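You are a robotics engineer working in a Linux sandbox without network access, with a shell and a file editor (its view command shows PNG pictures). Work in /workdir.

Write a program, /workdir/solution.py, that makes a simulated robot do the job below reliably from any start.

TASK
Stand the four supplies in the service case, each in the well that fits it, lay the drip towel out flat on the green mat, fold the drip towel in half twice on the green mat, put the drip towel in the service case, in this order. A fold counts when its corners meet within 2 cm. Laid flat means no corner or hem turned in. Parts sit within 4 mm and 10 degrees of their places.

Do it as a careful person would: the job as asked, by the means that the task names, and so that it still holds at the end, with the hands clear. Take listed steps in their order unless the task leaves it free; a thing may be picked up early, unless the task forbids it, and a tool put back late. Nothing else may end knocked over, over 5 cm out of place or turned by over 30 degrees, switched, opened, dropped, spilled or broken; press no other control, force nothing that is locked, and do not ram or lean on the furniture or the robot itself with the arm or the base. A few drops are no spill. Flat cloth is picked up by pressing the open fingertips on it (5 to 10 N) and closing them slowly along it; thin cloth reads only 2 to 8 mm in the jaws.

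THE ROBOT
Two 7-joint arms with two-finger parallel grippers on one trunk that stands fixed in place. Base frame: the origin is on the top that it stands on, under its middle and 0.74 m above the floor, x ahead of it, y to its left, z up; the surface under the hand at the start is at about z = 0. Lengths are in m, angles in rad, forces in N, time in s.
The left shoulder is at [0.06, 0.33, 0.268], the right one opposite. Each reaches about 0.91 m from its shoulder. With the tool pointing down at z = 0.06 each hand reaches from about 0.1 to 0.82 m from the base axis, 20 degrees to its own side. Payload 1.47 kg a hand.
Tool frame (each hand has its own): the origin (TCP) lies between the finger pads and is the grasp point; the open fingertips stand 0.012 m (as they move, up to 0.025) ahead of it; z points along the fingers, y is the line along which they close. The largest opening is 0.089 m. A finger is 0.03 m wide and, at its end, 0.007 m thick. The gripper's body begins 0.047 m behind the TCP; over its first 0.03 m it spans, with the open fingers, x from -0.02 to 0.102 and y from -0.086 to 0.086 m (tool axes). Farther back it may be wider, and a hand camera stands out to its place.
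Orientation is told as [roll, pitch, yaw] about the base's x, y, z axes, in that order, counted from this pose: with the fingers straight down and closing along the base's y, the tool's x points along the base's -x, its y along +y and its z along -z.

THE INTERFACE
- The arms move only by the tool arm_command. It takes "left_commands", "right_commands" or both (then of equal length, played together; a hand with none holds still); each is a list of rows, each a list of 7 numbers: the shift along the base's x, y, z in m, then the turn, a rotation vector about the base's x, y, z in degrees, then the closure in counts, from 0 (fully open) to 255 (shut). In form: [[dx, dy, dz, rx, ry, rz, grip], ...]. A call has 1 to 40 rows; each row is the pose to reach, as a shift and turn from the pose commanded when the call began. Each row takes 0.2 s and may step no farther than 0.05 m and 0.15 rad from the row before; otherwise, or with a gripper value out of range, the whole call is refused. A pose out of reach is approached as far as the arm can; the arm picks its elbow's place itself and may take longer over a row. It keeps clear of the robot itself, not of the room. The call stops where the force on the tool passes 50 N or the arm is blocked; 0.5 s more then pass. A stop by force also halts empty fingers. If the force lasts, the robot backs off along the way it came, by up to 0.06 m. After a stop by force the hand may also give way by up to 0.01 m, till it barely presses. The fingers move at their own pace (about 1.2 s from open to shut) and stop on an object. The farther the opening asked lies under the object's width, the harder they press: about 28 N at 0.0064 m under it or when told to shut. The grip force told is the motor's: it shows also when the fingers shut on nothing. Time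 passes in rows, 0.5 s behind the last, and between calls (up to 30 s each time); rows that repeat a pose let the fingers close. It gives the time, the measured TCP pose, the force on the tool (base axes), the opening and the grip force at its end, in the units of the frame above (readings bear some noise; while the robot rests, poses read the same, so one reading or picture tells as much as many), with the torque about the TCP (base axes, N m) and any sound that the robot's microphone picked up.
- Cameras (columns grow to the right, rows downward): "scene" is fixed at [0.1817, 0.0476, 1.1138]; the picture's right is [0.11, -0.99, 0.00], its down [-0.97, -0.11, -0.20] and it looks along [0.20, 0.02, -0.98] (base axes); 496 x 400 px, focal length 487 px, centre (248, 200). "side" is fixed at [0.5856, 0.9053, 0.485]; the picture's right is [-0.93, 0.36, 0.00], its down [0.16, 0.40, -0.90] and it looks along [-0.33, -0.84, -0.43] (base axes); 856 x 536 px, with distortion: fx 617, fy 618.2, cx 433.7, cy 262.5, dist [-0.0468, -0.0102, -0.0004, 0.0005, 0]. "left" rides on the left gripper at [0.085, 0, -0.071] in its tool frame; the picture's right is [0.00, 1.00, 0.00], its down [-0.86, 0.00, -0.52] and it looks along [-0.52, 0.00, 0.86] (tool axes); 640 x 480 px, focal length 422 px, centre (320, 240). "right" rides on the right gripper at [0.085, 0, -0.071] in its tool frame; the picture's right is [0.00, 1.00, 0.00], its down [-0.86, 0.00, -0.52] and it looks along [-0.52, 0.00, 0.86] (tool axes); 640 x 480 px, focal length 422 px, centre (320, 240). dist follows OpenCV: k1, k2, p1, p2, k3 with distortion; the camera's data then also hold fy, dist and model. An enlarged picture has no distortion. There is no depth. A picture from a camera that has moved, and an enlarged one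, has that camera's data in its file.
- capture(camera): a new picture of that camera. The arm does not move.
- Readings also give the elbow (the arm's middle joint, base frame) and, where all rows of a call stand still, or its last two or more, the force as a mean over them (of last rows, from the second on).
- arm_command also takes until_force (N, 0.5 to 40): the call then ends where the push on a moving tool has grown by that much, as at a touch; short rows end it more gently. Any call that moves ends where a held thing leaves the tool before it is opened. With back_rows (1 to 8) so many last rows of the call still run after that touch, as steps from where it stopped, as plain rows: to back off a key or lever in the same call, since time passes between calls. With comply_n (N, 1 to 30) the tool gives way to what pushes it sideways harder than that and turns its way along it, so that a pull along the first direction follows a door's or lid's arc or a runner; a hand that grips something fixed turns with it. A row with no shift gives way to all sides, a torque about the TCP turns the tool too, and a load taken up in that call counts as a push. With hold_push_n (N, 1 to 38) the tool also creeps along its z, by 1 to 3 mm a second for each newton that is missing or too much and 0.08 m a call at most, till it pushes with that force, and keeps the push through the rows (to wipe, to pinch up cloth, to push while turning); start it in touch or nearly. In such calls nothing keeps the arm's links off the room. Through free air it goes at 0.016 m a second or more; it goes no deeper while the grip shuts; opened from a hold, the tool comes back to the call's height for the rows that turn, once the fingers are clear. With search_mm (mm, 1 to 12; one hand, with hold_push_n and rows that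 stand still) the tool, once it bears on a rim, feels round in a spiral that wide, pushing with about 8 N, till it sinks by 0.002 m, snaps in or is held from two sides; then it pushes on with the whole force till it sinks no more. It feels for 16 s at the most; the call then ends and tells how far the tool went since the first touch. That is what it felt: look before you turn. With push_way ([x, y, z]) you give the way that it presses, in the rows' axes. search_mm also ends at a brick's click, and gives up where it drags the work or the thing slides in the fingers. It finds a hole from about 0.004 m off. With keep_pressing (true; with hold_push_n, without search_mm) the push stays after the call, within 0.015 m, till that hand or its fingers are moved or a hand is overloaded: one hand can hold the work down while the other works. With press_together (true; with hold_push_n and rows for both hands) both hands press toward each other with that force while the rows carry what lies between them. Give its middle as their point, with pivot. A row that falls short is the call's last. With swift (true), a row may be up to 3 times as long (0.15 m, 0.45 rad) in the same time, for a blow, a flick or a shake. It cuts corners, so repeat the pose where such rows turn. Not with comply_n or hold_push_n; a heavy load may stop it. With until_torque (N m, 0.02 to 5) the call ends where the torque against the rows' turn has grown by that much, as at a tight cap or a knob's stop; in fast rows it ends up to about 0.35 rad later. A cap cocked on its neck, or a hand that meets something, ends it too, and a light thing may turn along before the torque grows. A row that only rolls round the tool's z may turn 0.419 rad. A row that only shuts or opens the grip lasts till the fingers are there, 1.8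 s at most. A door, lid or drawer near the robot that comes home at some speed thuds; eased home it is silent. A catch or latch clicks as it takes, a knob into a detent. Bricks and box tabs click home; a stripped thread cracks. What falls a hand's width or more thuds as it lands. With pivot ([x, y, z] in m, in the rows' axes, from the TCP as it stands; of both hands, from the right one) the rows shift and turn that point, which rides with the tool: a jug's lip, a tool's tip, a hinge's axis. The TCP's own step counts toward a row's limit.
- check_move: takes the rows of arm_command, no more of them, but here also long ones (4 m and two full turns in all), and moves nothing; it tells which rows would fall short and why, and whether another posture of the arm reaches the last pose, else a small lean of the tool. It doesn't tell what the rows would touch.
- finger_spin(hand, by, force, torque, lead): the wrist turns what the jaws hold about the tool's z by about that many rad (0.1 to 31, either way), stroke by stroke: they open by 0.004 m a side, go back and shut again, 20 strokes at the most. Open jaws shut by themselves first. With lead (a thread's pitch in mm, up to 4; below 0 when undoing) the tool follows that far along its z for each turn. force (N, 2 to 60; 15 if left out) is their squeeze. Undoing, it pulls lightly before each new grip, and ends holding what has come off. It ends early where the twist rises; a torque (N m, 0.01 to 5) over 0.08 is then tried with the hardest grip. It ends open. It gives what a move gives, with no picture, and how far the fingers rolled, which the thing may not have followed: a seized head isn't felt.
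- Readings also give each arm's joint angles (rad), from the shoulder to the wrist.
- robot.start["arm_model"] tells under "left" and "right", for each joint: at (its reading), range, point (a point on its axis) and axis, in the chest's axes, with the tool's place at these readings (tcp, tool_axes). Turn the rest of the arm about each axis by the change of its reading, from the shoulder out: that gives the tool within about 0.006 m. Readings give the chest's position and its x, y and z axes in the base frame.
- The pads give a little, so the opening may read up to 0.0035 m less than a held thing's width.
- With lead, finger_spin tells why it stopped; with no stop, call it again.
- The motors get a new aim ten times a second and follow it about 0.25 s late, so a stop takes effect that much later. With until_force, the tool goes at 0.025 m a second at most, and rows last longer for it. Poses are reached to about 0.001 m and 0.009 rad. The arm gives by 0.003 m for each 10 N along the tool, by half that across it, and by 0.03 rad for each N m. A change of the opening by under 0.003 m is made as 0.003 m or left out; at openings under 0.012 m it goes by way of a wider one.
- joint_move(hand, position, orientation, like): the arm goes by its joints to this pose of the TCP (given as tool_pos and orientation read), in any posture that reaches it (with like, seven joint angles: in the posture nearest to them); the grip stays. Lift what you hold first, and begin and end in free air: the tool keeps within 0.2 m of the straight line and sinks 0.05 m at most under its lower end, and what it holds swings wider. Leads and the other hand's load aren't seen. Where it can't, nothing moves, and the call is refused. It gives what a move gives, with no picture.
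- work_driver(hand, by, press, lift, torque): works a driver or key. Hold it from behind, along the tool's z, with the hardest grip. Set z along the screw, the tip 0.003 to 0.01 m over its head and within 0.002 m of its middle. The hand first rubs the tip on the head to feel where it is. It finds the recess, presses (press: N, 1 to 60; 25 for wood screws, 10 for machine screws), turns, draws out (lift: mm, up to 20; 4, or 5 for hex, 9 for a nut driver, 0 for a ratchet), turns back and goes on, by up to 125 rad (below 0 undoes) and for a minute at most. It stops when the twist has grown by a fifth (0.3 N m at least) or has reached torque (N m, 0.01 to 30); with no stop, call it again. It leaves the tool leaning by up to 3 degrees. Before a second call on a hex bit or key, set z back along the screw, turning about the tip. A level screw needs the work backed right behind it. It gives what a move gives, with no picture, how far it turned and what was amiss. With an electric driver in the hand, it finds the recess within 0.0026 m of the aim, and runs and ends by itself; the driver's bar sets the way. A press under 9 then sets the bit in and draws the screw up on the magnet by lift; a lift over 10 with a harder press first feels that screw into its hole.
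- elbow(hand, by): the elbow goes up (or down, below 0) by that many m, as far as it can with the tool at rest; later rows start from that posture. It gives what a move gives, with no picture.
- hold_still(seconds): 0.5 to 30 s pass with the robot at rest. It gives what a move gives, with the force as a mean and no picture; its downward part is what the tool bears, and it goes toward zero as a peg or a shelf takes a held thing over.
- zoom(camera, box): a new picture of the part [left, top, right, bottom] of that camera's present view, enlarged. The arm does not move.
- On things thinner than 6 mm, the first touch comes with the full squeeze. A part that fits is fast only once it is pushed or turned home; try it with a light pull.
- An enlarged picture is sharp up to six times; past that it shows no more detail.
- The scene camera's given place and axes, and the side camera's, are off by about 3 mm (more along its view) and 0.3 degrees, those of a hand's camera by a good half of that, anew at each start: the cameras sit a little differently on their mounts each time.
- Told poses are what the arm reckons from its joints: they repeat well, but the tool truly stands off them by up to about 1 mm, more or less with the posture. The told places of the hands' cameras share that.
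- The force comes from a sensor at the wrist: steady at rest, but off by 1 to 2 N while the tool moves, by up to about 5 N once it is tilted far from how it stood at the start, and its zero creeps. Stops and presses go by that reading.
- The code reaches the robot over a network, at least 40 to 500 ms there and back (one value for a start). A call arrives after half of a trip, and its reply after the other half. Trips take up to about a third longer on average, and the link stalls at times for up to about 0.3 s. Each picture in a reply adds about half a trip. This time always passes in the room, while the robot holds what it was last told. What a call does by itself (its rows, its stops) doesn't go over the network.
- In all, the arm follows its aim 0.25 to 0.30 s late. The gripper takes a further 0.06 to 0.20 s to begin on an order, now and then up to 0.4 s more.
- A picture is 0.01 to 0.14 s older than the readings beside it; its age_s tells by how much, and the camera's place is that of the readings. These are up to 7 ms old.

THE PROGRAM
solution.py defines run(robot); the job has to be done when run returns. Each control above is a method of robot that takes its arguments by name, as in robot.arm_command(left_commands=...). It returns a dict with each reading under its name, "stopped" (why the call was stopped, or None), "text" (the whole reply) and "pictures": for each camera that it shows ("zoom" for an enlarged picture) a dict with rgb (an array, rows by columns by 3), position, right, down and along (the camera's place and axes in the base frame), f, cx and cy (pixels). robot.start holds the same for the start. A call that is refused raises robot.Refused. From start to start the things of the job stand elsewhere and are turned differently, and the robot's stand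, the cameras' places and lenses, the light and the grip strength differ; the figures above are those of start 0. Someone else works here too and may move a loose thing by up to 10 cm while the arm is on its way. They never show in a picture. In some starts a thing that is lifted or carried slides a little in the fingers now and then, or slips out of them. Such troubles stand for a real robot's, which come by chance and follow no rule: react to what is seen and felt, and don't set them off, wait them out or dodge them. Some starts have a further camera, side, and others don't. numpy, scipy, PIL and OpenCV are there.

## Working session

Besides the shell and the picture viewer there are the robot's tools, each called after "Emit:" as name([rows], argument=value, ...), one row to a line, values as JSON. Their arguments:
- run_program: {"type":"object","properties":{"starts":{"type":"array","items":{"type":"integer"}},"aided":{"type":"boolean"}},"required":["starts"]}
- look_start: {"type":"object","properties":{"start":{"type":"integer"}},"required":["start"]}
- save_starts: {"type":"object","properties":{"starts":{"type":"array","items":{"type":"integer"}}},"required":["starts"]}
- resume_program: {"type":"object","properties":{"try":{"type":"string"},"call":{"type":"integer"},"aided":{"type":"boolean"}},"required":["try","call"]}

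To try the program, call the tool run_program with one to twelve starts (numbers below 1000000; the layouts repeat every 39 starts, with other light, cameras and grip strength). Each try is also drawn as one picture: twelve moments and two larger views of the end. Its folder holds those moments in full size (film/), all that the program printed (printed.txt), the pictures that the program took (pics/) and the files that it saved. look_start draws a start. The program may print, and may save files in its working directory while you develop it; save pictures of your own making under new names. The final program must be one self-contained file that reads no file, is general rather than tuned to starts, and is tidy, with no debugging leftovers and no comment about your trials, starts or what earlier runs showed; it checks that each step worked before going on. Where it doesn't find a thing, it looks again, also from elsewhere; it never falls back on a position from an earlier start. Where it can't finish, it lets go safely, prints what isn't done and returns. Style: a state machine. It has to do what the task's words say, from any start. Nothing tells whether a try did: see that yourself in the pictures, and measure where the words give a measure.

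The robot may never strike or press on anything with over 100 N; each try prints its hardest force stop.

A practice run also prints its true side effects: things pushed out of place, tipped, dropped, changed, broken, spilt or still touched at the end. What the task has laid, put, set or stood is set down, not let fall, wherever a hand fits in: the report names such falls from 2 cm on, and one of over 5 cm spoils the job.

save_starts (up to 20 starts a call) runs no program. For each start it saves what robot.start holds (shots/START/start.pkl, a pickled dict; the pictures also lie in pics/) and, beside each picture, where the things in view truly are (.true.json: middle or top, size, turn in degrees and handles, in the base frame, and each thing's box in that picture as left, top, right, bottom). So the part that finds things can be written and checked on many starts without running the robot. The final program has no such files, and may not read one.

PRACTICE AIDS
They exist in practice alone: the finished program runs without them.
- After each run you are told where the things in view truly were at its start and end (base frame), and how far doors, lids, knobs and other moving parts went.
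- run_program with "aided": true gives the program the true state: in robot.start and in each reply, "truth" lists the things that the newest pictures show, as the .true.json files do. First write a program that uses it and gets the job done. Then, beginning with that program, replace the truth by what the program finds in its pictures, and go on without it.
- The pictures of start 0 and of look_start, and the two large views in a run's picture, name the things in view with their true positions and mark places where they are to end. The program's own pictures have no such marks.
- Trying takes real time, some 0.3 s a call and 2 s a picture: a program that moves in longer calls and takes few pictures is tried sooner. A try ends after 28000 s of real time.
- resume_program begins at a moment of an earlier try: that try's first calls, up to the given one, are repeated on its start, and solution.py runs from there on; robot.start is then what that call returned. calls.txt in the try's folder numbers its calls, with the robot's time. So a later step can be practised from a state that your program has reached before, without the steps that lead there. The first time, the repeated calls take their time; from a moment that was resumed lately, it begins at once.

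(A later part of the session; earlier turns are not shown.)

```bash
cd /workdir; cat src/a_geometry.py src/b_arm.py
```

```text
"""Stands four supplies in a service case, then spreads, folds and stows a drip towel."""
import copy
import itertools
from typing import NamedTuple

import cv2
import numpy as np
from scipy import ndimage
from scipy.optimize import least_squares
from scipy.spatial import ConvexHull
from scipy.spatial.transform import Rotation

HANDS = ("left", "right")
SIDE = {"left": 1.0, "right": -1.0}
OTHER = {"left": "right", "right": "left"}
UP = np.array([0.0, 0.0, 1.0])


class Setback(Exception):
    """A step did not work; the state machine decides how to go on."""


# ---------------------------------------------------------------- geometry

def vec(*values):
    return np.array(values, float)


def at(point, z):
    return vec(point[0], point[1], z)


def norm(v):
    return float(np.linalg.norm(v))


def unit(v):
    return np.asarray(v, float) / max(norm(v), 1e-9)


def heading(v):
    return float(np.arctan2(v[1], v[0]))


def along(angle):
    return vec(np.cos(angle), np.sin(angle))


def perp(v):
    return vec(-v[1], v[0])


def wrap(angle, period=2 * np.pi):
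    return (angle + period / 2) % period - period / 2


def turn(rotvec):
    return Rotation.from_rotvec(rotvec).as_matrix()


def rotvec_between(start, end):
    return Rotation.from_matrix(end @ start.T).as_rotvec()


FINGERS_DOWN = np.diag([-1.0, 1.0, -1.0])


class Pose(NamedTuple):
    p: np.ndarray
    R: np.ndarray

    def shifted(self, shift):
        return Pose(self.p + shift, self.R)

    def raised(self, height):
        return Pose(self.p + height * UP, self.R)

    def at_height(self, z):
        return Pose(at(self.p, z), self.R)

    def spun(self, angle):
        return Pose(self.p, turn(angle * UP) @ self.R)

    def place(self, points):
        return self.p + points @ self.R.T

    def local(self, points):
        return (points - self.p) @ self.R

    def times(self, other):
        return Pose(self.place(other.p), self.R @ other.R)

    def inverse(self):
        return Pose(-self.p @ self.R, self.R.T)

    def toward(self, other, share):
        spin = turn(share * rotvec_between(self.R, other.R))
        return Pose(self.p + share * (other.p - self.p), spin @ self.R)


def upright(point, yaw):
    return Pose(np.asarray(point, float), turn(yaw * UP))


def tool(point, yaw, lean=(0.0, 0.0)):
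    """Fingers down, closing across `yaw`; the wrist leans along `lean` by its length in rad."""
    tilt = turn(vec(-lean[1], lean[0], 0.0))
    return Pose(np.asarray(point, float), tilt @ turn(yaw * UP) @ FINGERS_DOWN)


def subdivide(paths, step, turn_step=0.14):
    """Cuts the hands' waypoint lists, which are equally long, into rows that run together."""
    rows = {hand: [path[0]] for hand, path in paths.items()}
    for i in range(1, len(next(iter(paths.values())))):
        legs = [(path[i - 1], path[i]) for path in paths.values()]
        count = max(max(norm(b.p - a.p) / step, norm(rotvec_between(a.R, b.R)) / turn_step)
                    for a, b in legs)
        count = max(1, int(np.ceil(count)))
        for hand, (a, b) in zip(paths, legs):
            rows[hand] += [a.toward(b, k / count) for k in range(1, count + 1)]
    return rows


# ---------------------------------------------------------------- arm model

# Balls that cover the gripper: x, y, z in the tool frame, and radius.
HAND_BALLS = np.array([
    [0.0, 0.025, -0.005, 0.022], [0.0, -0.025, -0.005, 0.022],
    [0.0, 0.045, -0.065, 0.032], [0.0, -0.045, -0.065, 0.032],
    [0.0, 0.0, -0.11, 0.05], [0.0, 0.0, -0.17, 0.05], [0.0, 0.0, -0.23, 0.055],
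    [0.085, 0.0, -0.078, 0.034], [0.055, 0.0, -0.115, 0.03], [-0.055, 0.0, -0.15, 0.03]])
LINK_RADII = vec(0.085, 0.085, 0.075, 0.07, 0.065, 0.065)
BALL_RADII = np.concatenate([HAND_BALLS[:, 3], LINK_RADII])
ELBOW_BALL = len(HAND_BALLS) + 1
BACK_LIMIT = -0.05                # the elbow stays ahead of this x, clear of the wall
ELBOW_LIMIT = 2.85                # bent farther, the wrist meets the upper arm
CAMERA_POLE = vec(0.03, 0.0)
UNFIT = 1000.0                    # cost of a posture or path that cannot be used


def penalty(margin, wanted):
    """Zero at the wanted margin, one at none, and UNFIT below none."""
    return np.clip(1 - margin / wanted, 0, None) ** 2 + UNFIT * (margin < 0)


def gap_between(balls_a, balls_b):
    """Least distance between two arms' balls, for each leading index."""
    spans = np.linalg.norm(balls_a[..., :, None, :] - balls_b[..., None, :, :], axis=-1)
    return (spans - BALL_RADII[:, None] - BALL_RADII).min(axis=(-1, -2))


class Arm:
    """Kinematics of one arm, worked for many postures at once."""

    def __init__(self, hand, start):
        model = start["arm_model"][hand]
        origin, axes = np.array(start["chest position"]), np.array(start["chest axes"])
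        self.side = SIDE[hand]
        self.zero = np.array(model["at"])
        self.low, self.high = np.array(model["range"]).T
        self.points = origin + np.array(model["point"]) @ axes
        self.axes = np.array([unit(a) for a in np.array(model["axis"]) @ axes])
        self.skews = np.array([np.cross(np.eye(3), a) for a in self.axes])
        self.tcp = origin + np.array(model["tcp"]) @ axes
        self.tool_axes = Rotation.from_matrix((np.array(model["tool_axes"]) @ axes).T).as_matrix()
        self.shoulder = self.points[0]
        self.random = np.random.default_rng(0)

    def elbow_room(self, point):
        """The lean of the wrist that eases the elbow at a point near the shoulder."""
        offset = point[:2] - self.shoulder[:2]
        return np.clip(2.5 * (0.38 - norm(offset)), 0, 0.45) * unit(offset)

    def forward(self, q):
        """Tool places and axes, joint places and Jacobians of the postures q."""
        R, t = np.tile(np.eye(3), (len(q), 1, 1)), np.zeros((len(q), 3))
        points, axes = [], []
        for i, K in enumerate(self.skews):
            points.append(R @ self.points[i] + t)
            axes.append(R @ self.axes[i])
            angle = (q[:, i] - self.zero[i])[:, None, None]
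            R = R @ (np.eye(3) + np.sin(angle) * K + (1 - np.cos(angle)) * (K @ K))
            t = points[-1] - R @ self.points[i]
        p, points, axes = R @ self.tcp + t, np.stack(points, 1), np.stack(axes, 1)
        jacobian = np.concatenate([np.cross(axes, p[:, None] - points), axes], 2)
        return p, R @ self.tool_axes, points, jacobian.transpose(0, 2, 1)

    def approach(self, q, pose, steps):
        """Moves the postures to the pose with least joint motion, as the controller does."""
        for _ in range(steps):
            p, R, _, J = self.forward(q)
            error = np.concatenate([pose.p - p, np.cross(R, pose.R, axis=-2).sum(-1) / 2], 1)
            JT = J.transpose(0, 2, 1)
            dq = (JT @ np.linalg.solve(J @ JT + 1e-4 * np.eye(6), error[..., None]))[..., 0]
            q = q + dq / np.maximum(1, np.abs(dq).max(1, keepdims=True) / 0.6)
        p, R, _, _ = self.forward(q)
        return q, np.linalg.norm(pose.p - p, axis=1) + 0.1 * np.linalg.norm(pose.R - R, axis=(1, 2))

    def postures(self, pose, now):
        """Postures that reach the pose, some of them near the present one."""
        near = now + self.random.normal(0, 0.5, (40, 7)) * np.linspace(0, 1, 40)[:, None]
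        q, miss = self.approach(np.vstack([near, self.random.uniform(self.low, self.high, (90, 7))]), pose, 25)
        q = self.low + (q - self.low) % (2 * np.pi)
        return q[(miss < 0.002) & (q < self.high).all(1)]

    def balls(self, q):
        p, R, points, _ = self.forward(q)
        shoulder, elbow, wrist = points[:, 0], points[:, 3], points[:, 5]
        links = [(shoulder + elbow) / 2] + [elbow + s * (wrist - elbow) for s in np.linspace(0, 1, 5)]
        hand = p[:, None] + HAND_BALLS[:, :3] @ R.transpose(0, 2, 1)
        return np.concatenate([hand, np.stack(links, 1)], 1)

    def strain(self, q, balls):
        """How near the postures come to joint stops, the room and the robot's own columns."""
        elbow, links = balls[:, ELBOW_BALL], balls[:, ELBOW_BALL:]
        outer = np.r_[:len(HAND_BALLS), -2, -1]
        cost = penalty(np.minimum(q - self.low, self.high - q).min(1) - 0.04, 0.35)
        cost += penalty(ELBOW_LIMIT - q[:, 3], 0.3)
        cost += penalty(balls[..., 0].min(1) - BACK_LIMIT, 0.1)
        cost += penalty(links[..., 2].min(1) - 0.17, 0.08)
        cost += 0.3 * penalty(self.side * elbow[:, 1] - 0.05, 0.28)
        cost += 0.3 * penalty(elbow[:, 2] - 0.17, 0.3)
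        pole = np.linalg.norm(balls[..., :2] - CAMERA_POLE, axis=2) - BALL_RADII
        cost += penalty(pole.min(1) - 0.05, 0.04)
        for foot in (self.shoulder, self.shoulder * vec(1, -1, 1)):
            offset = balls[:, outer] - foot
            offset[..., 2] = np.maximum(offset[..., 2], 0)
            cost += penalty((np.linalg.norm(offset, axis=2) - BALL_RADII[outer]).min(1) - 0.075, 0.06)
        housing = np.linalg.norm(balls - self.shoulder * vec(1, -1, 1.1), axis=2) - BALL_RADII
        return cost + penalty(housing.min(1) - 0.145, 0.04)

    def rehearse(self, q, rows):
        """Cost of running the rows from each posture, and the balls in every row."""
        worst, trail = np.zeros(len(q)), []
        for pose in rows:
            moved, miss = self.approach(q, pose, 3)
            trail.append(self.balls(moved))
            jerk = penalty(0.7 - np.abs(moved - q).max(1), 0.45)
            worst = np.maximum(worst, self.strain(moved, trail[-1]) + jerk + UNFIT * (miss > 0.003))
            q = moved
        return worst, np.stack(trail, 1)

    def transit(self, starts, ends, other_balls):
        """Cost of going by the joints from each start straight to its end."""
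        starts, ends = np.broadcast_arrays(starts, ends)
        shares = np.linspace(0, 1, 13)[:, None, None]
        q = (starts + shares * (ends - starts)).reshape(-1, 7)
        balls = self.balls(q)
        strain = self.strain(q, balls)
        if other_balls is not None:
            strain += penalty(gap_between(balls, other_balls), 0.04)
        strain, balls = strain.reshape(len(shares), -1), balls.reshape(len(shares), len(ends), -1, 3)
        tip = balls[:, :, :2].mean(2)
        stray = np.linalg.norm(tip - (tip[0] + shares * (tip[-1] - tip[0])), axis=2).max(0)
        lowest = (balls[..., 2] - BALL_RADII).min(2)
        floor = np.minimum(np.minimum(lowest[0], lowest[-1]) - 0.01, 0.13)
        sag = np.minimum(tip[0, :, 2], tip[-1, :, 2]) - tip[..., 2].min(0)
        unsafe = (strain[1:-1] >= UNFIT).any(0) | (lowest < floor).any(0) | (stray > 0.18) | (sag > 0.04)
        return UNFIT * unsafe + 0.2 * strain[1:-1].max(0) + 0.05 * np.abs(ends - starts).sum(1)

    def passage(self, start, end, other_balls):
        """Cost and postures of a safe way between two postures, by a detour if need be."""
        cost = self.transit(start[None], end[None], other_balls)[0]
        if cost < UNFIT:
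            return cost, [end]
        stops = start + self.random.uniform(0.2, 0.8, (1500, 1)) * (end - start)
        stops += self.random.normal(0, 1, stops.shape) * np.linspace(0.15, 0.9, len(stops))[:, None]
        balls = self.balls(stops)
        stops = stops[(self.strain(stops, balls) < 1) & (balls[..., 2].min(1) > 0.18)][:120]
        if not len(stops):
            return UNFIT, []
        costs = self.transit(start, stops, other_balls) + self.transit(stops, end, other_balls)
        return costs.min() + 0.5, [stops[np.argmin(costs)], end]
```

```bash
cd /workdir; cat src/c_body.py
```

```text
# ---------------------------------------------------------------- moving

FULL_OPENING = 0.0887
SHUT = 255
DETOUR = 1.5                      # cost of a posture that cannot be reached directly
LOST = "left the tool"             # part of the reason given when a held thing gets away
CAMERA_MOUNT = vec(0.085, 0.0, -0.071)
CAMERA_PITCH = 0.544              # a hand camera looks this far off the tool's z


def closure(opening):
    return int(round(np.clip(SHUT * (1 - opening / FULL_OPENING), 0, SHUT)))


def camera_pose(eye, target, top):
    """Tool pose that puts the hand camera at `eye`, aimed at `target`, its top toward `top`."""
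    ahead = unit(target - eye)
    right = unit(np.cross(ahead, at(top, 0.0)))
    R = np.column_stack([np.cross(right, ahead), right, ahead]) @ turn(vec(0, CAMERA_PITCH, 0))
    return Pose(eye - R @ CAMERA_MOUNT, R)


class Route(NamedTuple):
    """A rehearsed path of one hand, with the posture to begin it in."""
    cost: float
    path: list
    posture: np.ndarray
    balls: np.ndarray
    choice: int


class Plan(NamedTuple):
    """The hands' paths, and the postures by which each free hand gets to the first waypoint."""
    cost: float
    paths: dict
    entries: list

    def leg(self, first, last, hands=HANDS):
        return {hand: path[first:last] for hand, path in self.paths.items() if hand in hands}


NO_PLAN = Plan(UNFIT, {}, [])


def handiest(options, enough=7.0):
    """Of options that each begin with a plan, the first that is cheap enough, or else the cheapest."""
    tried = []
    for option in options:
        tried.append(option)
        if option[0].cost < enough:
            break
    return min(tried, key=lambda option: option[0].cost)


class Body:
    """The robot's two arms: plans postures, moves, and checks that it arrived."""

    def __init__(self, robot):
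        self.robot = robot
        self.readings = robot.start
        self.arms = {hand: Arm(hand, robot.start) for hand in HANDS}
        self.grips = {hand: closure(self.opening(hand)) for hand in HANDS}
        self.mounts = {hand: np.zeros(6) for hand in HANDS}
        self.obstacles = {}

    def pose(self, hand):
        R = Rotation.from_euler("xyz", self.readings[hand + "_orientation"]).as_matrix()
        return Pose(np.array(self.readings[hand + "_tool_pos"]), R @ FINGERS_DOWN)

    def joints(self, hand):
        return np.array(self.readings[hand + "_joint angles"])

    def opening(self, hand):
        return self.readings[hand + "_width"]

    def force(self, hand):
        return np.array(self.readings[hand + "_wrist_force"])

    def balls(self, hand):
        return self.arms[hand].balls(self.joints(hand)[None])[0]

    def picture(self, hand):
        view = View(self.robot.capture(camera=hand)["pictures"][hand]).remounted(self.mounts[hand])
        view.mask_fingers(self.pose(hand), self.opening(hand))
        return view

    def crowding(self, balls):
        """Cost of a hand's passing near the known obstacles."""
        if not self.obstacles:
            return 0.0
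        things = np.vstack(list(self.obstacles.values()))
        spans = np.linalg.norm(balls[:, :len(HAND_BALLS), None] - things[:, :3], axis=-1)
        return 2 * penalty((spans - HAND_BALLS[:, 3:] - things[:, 3]).min(), 0.025)

    def routes(self, hand, rows, path, choice, stay):
        """The best few ways for one hand to run the rows."""
        arm, now = self.arms[hand], self.joints(hand)
        q = now[None] if stay else arm.postures(rows[0], now)
        q = q[arm.strain(q, arm.balls(q)) < UNFIT] if len(q) else q
        if not len(q):
            return []
        cost, balls = arm.rehearse(q, rows)
        cost += self.crowding(balls[np.argmin(cost)])
        if not stay:
            direct = arm.transit(now, q, None)
            cost += np.where(direct < UNFIT, direct, DETOUR + 0.15 * np.abs(q - now).sum(1))
        return [Route(cost[i], path, q[i], balls[i], choice) for i in np.argsort(cost)[:6]
                if cost[i] < UNFIT]

    def plan(self, choices, held=(), bias=0.0):
        """Picks one of the paths offered to each hand, each `bias` dearer than the one before."""
        offered = {(hand, i): path for hand in choices for i, path in enumerate(choices[hand])}
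        rows = subdivide(offered, 0.06, 0.2)
        found = {hand: [] for hand in choices}
        for (hand, i), path in offered.items():
            found[hand] += self.routes(hand, rows[hand, i], path, i, hand in held)
        teams = []
        for routes in itertools.product(*found.values()):
            other = routes[1].balls if len(routes) == 2 else self.balls(OTHER[next(iter(found))])
            cost = sum(route.cost + bias * route.choice for route in routes)
            teams.append((cost + 2 * penalty(gap_between(routes[0].balls, other).min(), 0.04), routes))
        tried = []
        for cost, routes in sorted(teams, key=lambda team: team[0]):
            postures = np.concatenate([route.posture for route in routes])
            if cost < UNFIT and len(tried) < 6 and all(np.abs(postures - t).max() > 0.5 for t in tried):
                tried.append(postures)
                entries = self.entries({h: r for h, r in zip(found, routes) if h not in held})
                if entries is not None:
                    return Plan(cost, {h: r.path for h, r in zip(found, routes)}, entries)
        return NO_PLAN

    def entries(self, routes):
        """The best order and postures in which the hands get to their routes; None if there is none."""
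        best_cost, best = UNFIT, None
        for order in itertools.permutations(routes):
            places, total, entries = {hand: self.balls(hand) for hand in HANDS}, 0.0, []
            for hand in order:
                cost, stops = self.arms[hand].passage(self.joints(hand), routes[hand].posture, places[OTHER[hand]])
                places[hand], total = routes[hand].balls[0], total + cost
                entries.append((hand, stops))
            if total < best_cost:
                best_cost, best = total, entries
        return best

    def enter(self, plan):
        """Brings the hands through free air to where their paths begin."""
        if plan is NO_PLAN:
            raise Setback("no posture reaches the place")
        dbg('enter', round(plan.cost, 2), [(h, len(s)) for h, s in plan.entries])
        for hand, stops in plan.entries:
            for stop in stops[:-1]:
                p, R, _, _ = self.arms[hand].forward(stop[None])
                self.swing(hand, Pose(p[0], R[0]), stop)
            self.swing(hand, plan.paths[hand][0], stops[-1])

    def swing(self, hand, pose, posture):
        """Goes by the joints; where the robot finds no way, to a place nearby and straight on from there."""
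        away = unit(at(pose.p - self.pose(OTHER[hand]).p, 0))
        for near in (pose, pose.shifted(0.07 * away + 0.05 * UP)):
            orientation = Rotation.from_matrix(near.R @ FINGERS_DOWN).as_euler("xyz")
            try:
                self.readings = self.robot.joint_move(
                    hand=hand, position=near.p.tolist(), orientation=orientation.tolist(), like=posture.tolist())
            except self.robot.Refused:
                continue
            return self.expect({hand: pose}) if near is pose else self.run({hand: [pose]})
        raise Setback(f"the {hand} arm cannot go there")

    def go_to(self, hand, poses):
        """Goes through free air to the first of the poses that is handy."""
        choices = {hand: [[pose] for pose in poses]}
        try:
            self.enter(self.plan(choices, bias=0.3))
        except Setback:
            self.unfold(hand)
            self.enter(self.plan(choices, bias=0.3))

    def unfold(self, hand):
        """Goes straight up and out to where the arm has room to change its posture."""
        pose, shoulder = self.pose(hand), self.arms[hand].shoulder
        ahead = shoulder[:2] + 0.42 * unit(unit(pose.p[:2] - shoulder[:2]) + vec(1, 0))
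        self.move({hand: [pose.at_height(max(pose.p[2], 0.2)), Pose(at(ahead, 0.27), pose.R)]})

    def command(self, rows, closures=None, **options):
        """Sends each hand's poses after the first, with the closures if given; tells why it stopped."""
        commands = {}
        for hand, (origin, *poses) in rows.items():
            grips = closures or [self.grips[hand]] * len(poses)
            commands[hand + "_commands"] = [
                (pose.p - origin.p).tolist() + np.degrees(rotvec_between(origin.R, pose.R)).tolist() + [grip]
                for pose, grip in zip(poses, grips)]
            self.grips[hand] = grips[-1]
        self.readings = self.robot.arm_command(**commands, **options)
        return self.readings["stopped"]

    def move(self, paths, step=0.045, **options):
        """Runs the hands together through their waypoints; tells why it stopped, if it did."""
        rows = subdivide({hand: [self.pose(hand)] + paths[hand] for hand in paths}, step)
        for first in range(0, len(next(iter(rows.values()))) - 1, 40):
            stopped = self.command({hand: rows[hand][first:first + 41] for hand in rows}, **options)
            if stopped:
                return stopped
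        return None

    def haul(self, paths, step=0.045):
        """Like run, but goes on if a hand loses the cloth, so that the other still lays it down."""
        rows = subdivide({hand: [self.pose(hand)] + paths[hand] for hand in paths}, step)
        for _ in range(3):
            stopped = self.move({hand: rows[hand][1:] for hand in rows}, step + 0.004)
            if LOST not in (stopped or ""):
                break
            done = np.argmin(sum(np.array([norm(row.p - self.pose(hand).p) for row in rows[hand][:-1]])
                                 for hand in rows))
            rows = {hand: rows[hand][done:] for hand in rows}
        self.expect({hand: path[-1] for hand, path in paths.items()})

    def expect(self, poses, tolerance=0.012):
        for hand, pose in poses.items():
            if norm(self.pose(hand).p - pose.p) > tolerance:
                raise Setback(f"the {hand} hand did not arrive")

    def run(self, paths, step=0.045):
        """Like move, but the hands have to arrive."""
        self.move(paths, step)
        self.expect({hand: path[-1] for hand, path in paths.items()})

    def grip(self, hands, *closures, **options):
        """Works the fingers through the closures, a row each, while the hands stand still."""
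        return self.command({hand: [self.pose(hand)] * (len(closures) + 1) for hand in hands}, closures, **options)
```

```bash
cd /workdir; cat src/d_vision.py
```

```text
# ---------------------------------------------------------------- seeing

MAP_CELL = 0.0015
MAP_CORNER = vec(0.0, -0.8)
MAP_SHAPE = (540, 1000)


class View:
    """One picture with its camera."""

    def __init__(self, picture):
        self.rgb = np.ascontiguousarray(picture["rgb"])
        self.clear = np.ones(self.rgb.shape[:2], np.float32)
        self.eye = np.array(picture["position"], float)
        self.axes = np.array([picture[name] for name in ("right", "down", "along")], float)
        self.focal = float(picture["f"])
        self.centre = vec(picture["cx"], picture["cy"]) - 0.5
        self.edge_maps = {}

    def remounted(self, mount):
        """The same picture with the camera shifted and turned in its own axes."""
        view = copy.copy(self)
        view.eye, view.axes = self.eye + mount[:3] @ self.axes, turn(mount[3:]) @ self.axes
        return view

    def project(self, points):
        local = (np.asarray(points) - self.eye) @ self.axes.T
        return self.centre + self.focal * local[..., :2] / np.maximum(local[..., 2:], 1e-3)

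    def on_plane(self, pixels, z):
        flat = (np.asarray(pixels, float) - self.centre) / self.focal
        rays = flat @ self.axes[:2] + self.axes[2]
        return (self.eye + rays * (z - self.eye[2]) / rays[..., 2:])[..., :2]

    def sample(self, image, points):
        pixels = self.project(points).astype(np.float32)
        return cv2.remap(image, pixels[..., 0], pixels[..., 1], cv2.INTER_LINEAR)

    def sees(self, points):
        return self.sample(self.clear, points) > 0.99

    def edge_map(self, sigma):
        """At each pixel the squared slope of the colour, as a vector at twice its angle."""
        if sigma not in self.edge_maps:
            down, right = np.gradient(blur(np.float32(self.rgb), sigma) * sigma ** 0.7, axis=(0, 1))
            self.edge_maps[sigma] = np.dstack([(right ** 2 - down ** 2).mean(2), (2 * right * down).mean(2)])
        return self.edge_maps[sigma]

    def mask_fingers(self, pose, opening):
        for side in (-1, 1):
            block = [(x, side * (opening / 2 + y), z) for x in (-0.02, 0.018)
                     for y, z in ((-0.003, 0.024), (0.012, 0.024), (-0.003, -0.05), (0.04, -0.05))]
            pixels = self.project(pose.place(np.array(block)))
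            cv2.fillConvexPoly(self.clear, cv2.convexHull(pixels.astype(np.int32)), 0)


def blur(image, sigma):
    return cv2.GaussianBlur(image, (0, 0), sigma)


def hue_mask(rgb, hues, saturation, value):
    hsv = cv2.cvtColor(blur(rgb, 0.8), cv2.COLOR_RGB2HSV)
    return cv2.inRange(hsv, (hues[0], saturation, value), (hues[1], 255, 255)).astype(np.float32) / 255


def yellow(rgb):
    return hue_mask(rgb, (17, 36), 95, 50)


def green(rgb):
    return hue_mask(rgb, (50, 100), 45, 35)


def map_points(z):
    i, j = np.indices(MAP_SHAPE)
    return np.dstack([MAP_CORNER[0] + i * MAP_CELL, MAP_CORNER[1] + j * MAP_CELL, np.full(MAP_SHAPE, z)])


def from_map(contour):
    return MAP_CORNER + contour.reshape(-1, 2)[:, ::-1] * MAP_CELL


def disc(radius):
    size = 2 * int(round(radius / MAP_CELL)) + 1
    return cv2.getStructuringElement(cv2.MORPH_ELLIPSE, (size, size))


def largest_blob(mask):
    count, labels, stats, _ = cv2.connectedComponentsWithStats(mask.astype(np.uint8))
    if count < 2:
        return np.zeros(mask.shape, np.uint8)
    return (labels == 1 + np.argmax(stats[1:, cv2.CC_STAT_AREA])).astype(np.uint8)


def colour_map(views, colour, z):
    """Cells that every view which sees them shows in the colour, and the cells seen."""
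    points = map_points(z)
    seen, other = np.zeros(MAP_SHAPE, bool), np.zeros(MAP_SHAPE, bool)
    for view in views:
        visible = view.sees(points)
        seen |= visible
        other |= visible & (view.sample(colour(view.rgb), points) < 0.5)
    return seen & ~other, seen


class Square(NamedTuple):
    """A rectangle on the table: `angle` is that of its first side."""
    centre: np.ndarray
    angle: float
    size: np.ndarray

    @classmethod
    def around(cls, points):
        centre, size, degrees = cv2.minAreaRect(np.float32(points * 1000))
        angle = wrap(np.radians(degrees), np.pi / 2)
        if abs(wrap(angle - np.radians(degrees), np.pi)) > 1:
            size = size[::-1]
        return cls(np.array(centre) / 1000, angle, np.array(size) / 1000)

    def place(self, ahead, left):
        return self.centre + ahead * along(self.angle) + left * perp(along(self.angle))

    def local(self, points):
        return (points - self.centre) @ np.array([along(self.angle), perp(along(self.angle))]).T

    def corners(self):
        a, b = self.size / 2
        return np.array([self.place(*c) for c in ((a, b), (-a, b), (-a, -b), (a, -b))])

    def beyond(self, points):
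        """How far the points lie outside; below zero inside."""
        return (np.abs(self.local(points)) - self.size / 2).max(-1)

    def wall_balls(self, height):
        """Balls that stand for walls of this height round the rectangle."""
        inner = Square(self.centre, self.angle, self.size - 0.02).corners()
        spots = [a + s * (b - a) for a, b in zip(inner, np.roll(inner, 1, 0))
                 for s in np.linspace(0, 1, int(norm(b - a) / 0.02), endpoint=False)]
        return np.array([[*spot, height - 0.015, 0.015] for spot in spots])


def find_box(patch, size):
    """The rectangle of this size that the patch fills best and overflows least, with its score."""
    shrink, best = 2, (-1.0, None)
    small = cv2.resize(patch.astype(np.float32), None, fx=1 / shrink, fy=1 / shrink,
                       interpolation=cv2.INTER_AREA)
    offsets = np.moveaxis(np.mgrid[-36:37, -36:37], 0, -1) * shrink * MAP_CELL
    for angle in np.radians(np.arange(-90, 90, 10)):
        beyond = (np.abs(Square(vec(0, 0), angle, size).local(offsets)) - size / 2).max(-1)
        inside, ring = beyond < -0.002, (beyond > 0.005) & (beyond < 0.02)
        scores = cv2.filter2D(small, -1, np.float32(inside / inside.sum() - ring / ring.sum()),
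                              borderType=cv2.BORDER_CONSTANT)
        cell = np.unravel_index(np.argmax(scores), scores.shape)
        if scores[cell] > best[0]:
            best = scores[cell], Square(MAP_CORNER + (shrink * np.array(cell) + 0.5) * MAP_CELL, angle, size)
    return best


def find_mat(views):
    patch = cv2.morphologyEx(np.uint8(colour_map(views, green, 0.0)[0]), cv2.MORPH_CLOSE, disc(0.004))
    patch = largest_blob(cv2.morphologyEx(patch, cv2.MORPH_OPEN, disc(0.006)))
    if patch.sum() * MAP_CELL ** 2 < 0.03:
        raise Setback("the mat is not in view")
    return Square.around(from_map(cv2.findNonZero(patch)))


def mat_edge_pixels(view, mat):
    """Pixels at which the green of the mat gives way to the bare table."""
    corners, steps, pixels = mat.corners(), np.linspace(-0.012, 0.012, 49), []
    for a, b in zip(corners, np.roll(corners, 1, 0)):
        stations = a + np.linspace(0.05, 0.95, 40)[:, None] * (b - a)
        outward = unit((a + b) / 2 - mat.centre)
        points = np.dstack([stations[:, None] + steps[:, None] * outward, np.zeros((40, 49))])
        red = view.sample(np.float32(view.rgb[..., 0]), points)
        inside, outside = np.median(red[:, :10], axis=1), np.median(red[:, -10:], axis=1)
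        good = view.sees(points).all(1) & (outside > inside + 25)
        good &= view.sample(green(view.rgb), points[:, :10]).mean(1) > 0.7
        good &= view.sample(1 - hue_mask(view.rgb, (0, 180), 70, 0), points[:, -10:]).min(1) > 0.9
        for line, profile, low, high in zip(points[good], red[good], inside[good], outside[good]):
            k = np.argmax(profile > (low + high) / 2)
            share = ((low + high) / 2 - profile[k - 1]) / (profile[k] - profile[k - 1] + 1e-6)
            pixels.append(view.project(line[k - 1] + share * (line[k] - line[k - 1])))
    return np.reshape(pixels, (-1, 2))


def calibrate(looks, mat):
    """The hand cameras' mounting errors and the mat, from each hand's looks at its edges."""
    edges = [(k, view, mat_edge_pixels(view, mat)) for k, hand in enumerate(HANDS) for view in looks[hand]]

    def misfit(x):
        square, mounts = Square(x[:2], x[2], x[3:5]), x[5:].reshape(2, 6)
        gaps = [square.beyond(view.remounted(mounts[k]).on_plane(pixels, 0.0)) / 0.002 for k, view, pixels in edges]
        return np.concatenate(gaps + [x[5:] / 0.003])

    x = least_squares(misfit, np.r_[mat.centre, mat.angle, mat.size, np.zeros(12)], loss="soft_l1", x_scale=0.001).x
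    dbg('calib', x, [len(e[2]) for e in edges], np.std(misfit(x)[:-12]) * 2)
    return dict(zip(HANDS, x[5:].reshape(2, 6))), Square(x[:2], x[2], x[3:5])


class Relief:
    """Heights of the towel, from matching the grain of its weave in two views."""
    CELL = 0.001
    LEVELS = np.r_[-0.002:0.016:0.001, 0.016:0.06:0.0015]
    UNKNOWN = 0.02

    def __init__(self, views, mat, rim):
        both = np.vstack([mat.corners(), rim])
        self.origin = both.min(0) - 0.03
        x, y = np.float32(np.mgrid[[slice(a, b, self.CELL) for a, b in zip(self.origin, both.max(0) + 0.03)]])
        ground = np.dstack([x, y, 0 * x])
        grains = [self.grain(view, ground, yellow) for view in views]
        shift = self.register(*(blur(self.grain(view, ground, green), 1) for view in views))
        grains[1] = cv2.warpAffine(grains[1], shift, x.shape[::-1], flags=cv2.INTER_LINEAR | cv2.WARP_INVERSE_MAP)
        (top, left), (bottom, right) = np.int32((np.array([rim.min(0) - 0.02, rim.max(0) + 0.02]) - self.origin) / self.CELL)
        x, y = x[top:bottom, left:right], y[top:bottom, left:right]
        scores = np.array([self.match(*(self.lifted(view, grain, x, y, z) for view, grain in zip(views, grains)))
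                           for z in self.LEVELS])
        levels = self.LEVELS[:, None, None]
        weights = np.exp(25 * (scores - scores.max(0))) * (np.abs(levels - self.LEVELS[scores.argmax(0)]) < 0.0031)
        self.heights = np.where(scores.max(0) > 0.27, (weights * levels).sum(0) / weights.sum(0), self.UNKNOWN)
        self.corner = vec(x[1, 1], y[1, 1])

    @staticmethod
    def grain(view, ground, colour):
        """The fine pattern of what has this colour, as if it lay on the table."""
        mask = cv2.erode(np.float32((view.sample(colour(view.rgb), ground) > 0.5) & view.sees(ground)), np.ones((5, 5)))
        light = np.log(view.sample(np.float32(view.rgb), ground)[..., :2].sum(2) + 10) * mask
        fine, coarse = (blur(light, sigma) / (blur(mask, sigma) + 1e-4) for sigma in (0.9, 3.5))
        detail = (fine - coarse) * mask
        return np.tanh(detail / (2.25 * np.median(np.abs(detail[mask > 0])) + 1e-6)) if mask.any() else detail

    @staticmethod
    def register(first, second):
        """The small affine shift that lays two pictures of the mat's grid on each other."""
        scores = cv2.matchTemplate(second, first[8:-8, 8:-8], cv2.TM_CCORR)
        row, column = np.array(np.unravel_index(scores.argmax(), scores.shape)) - 8
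        shift = np.float32([[1, 0, column], [0, 1, row]])
        try:
            return cv2.findTransformECC(first, second, shift.copy(), cv2.MOTION_AFFINE, (3, 20, 1e-3), None, 3)[1]
        except cv2.error:
            return shift

    def lifted(self, view, grain, x, y, z):
        spread = z / (view.eye[2] - z)
        rows, columns = ((c + (c - eye) * spread - origin) / self.CELL for c, eye, origin in zip((x, y), view.eye, self.origin))
        return cv2.remap(grain, np.float32(columns), np.float32(rows), cv2.INTER_LINEAR)

    @staticmethod
    def match(a, b):
        ab, aa, bb = (blur(cv2.resize(product, None, fx=1 / 3, fy=1 / 3, interpolation=cv2.INTER_AREA), 2)
                      for product in (a * b, a * a, b * b))
        return ab / (np.sqrt(aa * bb) + 0.03)

    def __call__(self, points):
        cells = np.moveaxis((points - self.corner) / (3 * self.CELL), -1, 0)
        return ndimage.map_coordinates(self.heights, cells, order=1, cval=self.UNKNOWN)


class Corner(NamedTuple):
    """A point of an outline, with the straight hems that leave it forward and backward."""
    index: int
    point: np.ndarray
    angle: float
    ways: tuple
    lengths: tuple

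    def inward(self):
        return unit(self.ways[0] + self.ways[1])

    def skew(self):
        return abs(self.angle - np.pi / 2)


class Outline:
    """The towel's rim seen from above, anticlockwise, with a point every SPACING."""
    SPACING = 0.002

    def __init__(self, blob):
        contours = cv2.findContours(blob, cv2.RETR_EXTERNAL, cv2.CHAIN_APPROX_NONE)[0]
        rim = ndimage.gaussian_filter1d(from_map(max(contours, key=len)), 1.2, axis=0, mode="wrap")
        if cv2.contourArea(np.float32(rim), oriented=True) < 0:
            rim = rim[::-1]
        rim = np.vstack([rim, rim[:1]])
        run = np.r_[0, np.cumsum(np.linalg.norm(np.diff(rim, axis=0), axis=1))]
        steps = np.arange(0, run[-1], self.SPACING)
        self.points = np.column_stack([np.interp(steps, run, rim[:, k]) for k in (0, 1)])
        self.area = float(cv2.contourArea(np.float32(self.points)))
        self.centre = MAP_CORNER + np.array(ndimage.center_of_mass(blob)) * MAP_CELL
        self.box = Square.around(self.points)
        self.corners = self.find_corners()

    def stretch(self, index, sense, start, end):
        """The points from `start` to `end` along the rim from a point, forward or backward."""
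        steps = np.arange(round(start / self.SPACING), round(end / self.SPACING) + 1)
        return self.points[(index + sense * steps) % len(self.points)]

    def hem(self, index, sense, bends):
        """Direction of the rim as it leaves a point, and how far it runs on without a bend."""
        near = self.stretch(index, sense, 0.008, 0.04)
        way = np.linalg.svd(near - near.mean(0))[2][0]
        ahead = bends[(index + sense * np.arange(12, 170)) % len(bends)]
        sharp = np.flatnonzero(np.abs(ahead) > np.radians(28))
        length = self.SPACING * (12 + (sharp[0] if len(sharp) else len(ahead))) + 0.008
        return way * np.sign(way @ (near[-1] - near[0])), length

    def bends(self, span):
        steps = round(span / self.SPACING)
        before = self.points - np.roll(self.points, steps, 0)
        after = np.roll(self.points, -steps, 0) - self.points
        return wrap(np.arctan2(after[:, 1], after[:, 0]) - np.arctan2(before[:, 1], before[:, 0]))

    def find_corners(self):
        wide, tight = self.bends(0.026), self.bends(0.016)
        peaks = (wide == ndimage.maximum_filter1d(wide, 19, mode="wrap")) & (wide > np.radians(45))
        corners = []
        for index in np.flatnonzero(peaks):
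            ways, lengths = zip(*(self.hem(index, sense, tight) for sense in (1, -1)))
            angle = np.arccos(np.clip(ways[0] @ ways[1], -1, 1))
            corners.append(Corner(index, self.points[index], angle, ways, lengths))
        return corners

    def between(self, first, second):
        """The rim from one corner forward to the other."""
        return self.stretch(first.index, 1, 0, (second.index - first.index) % len(self.points) * self.SPACING)
```

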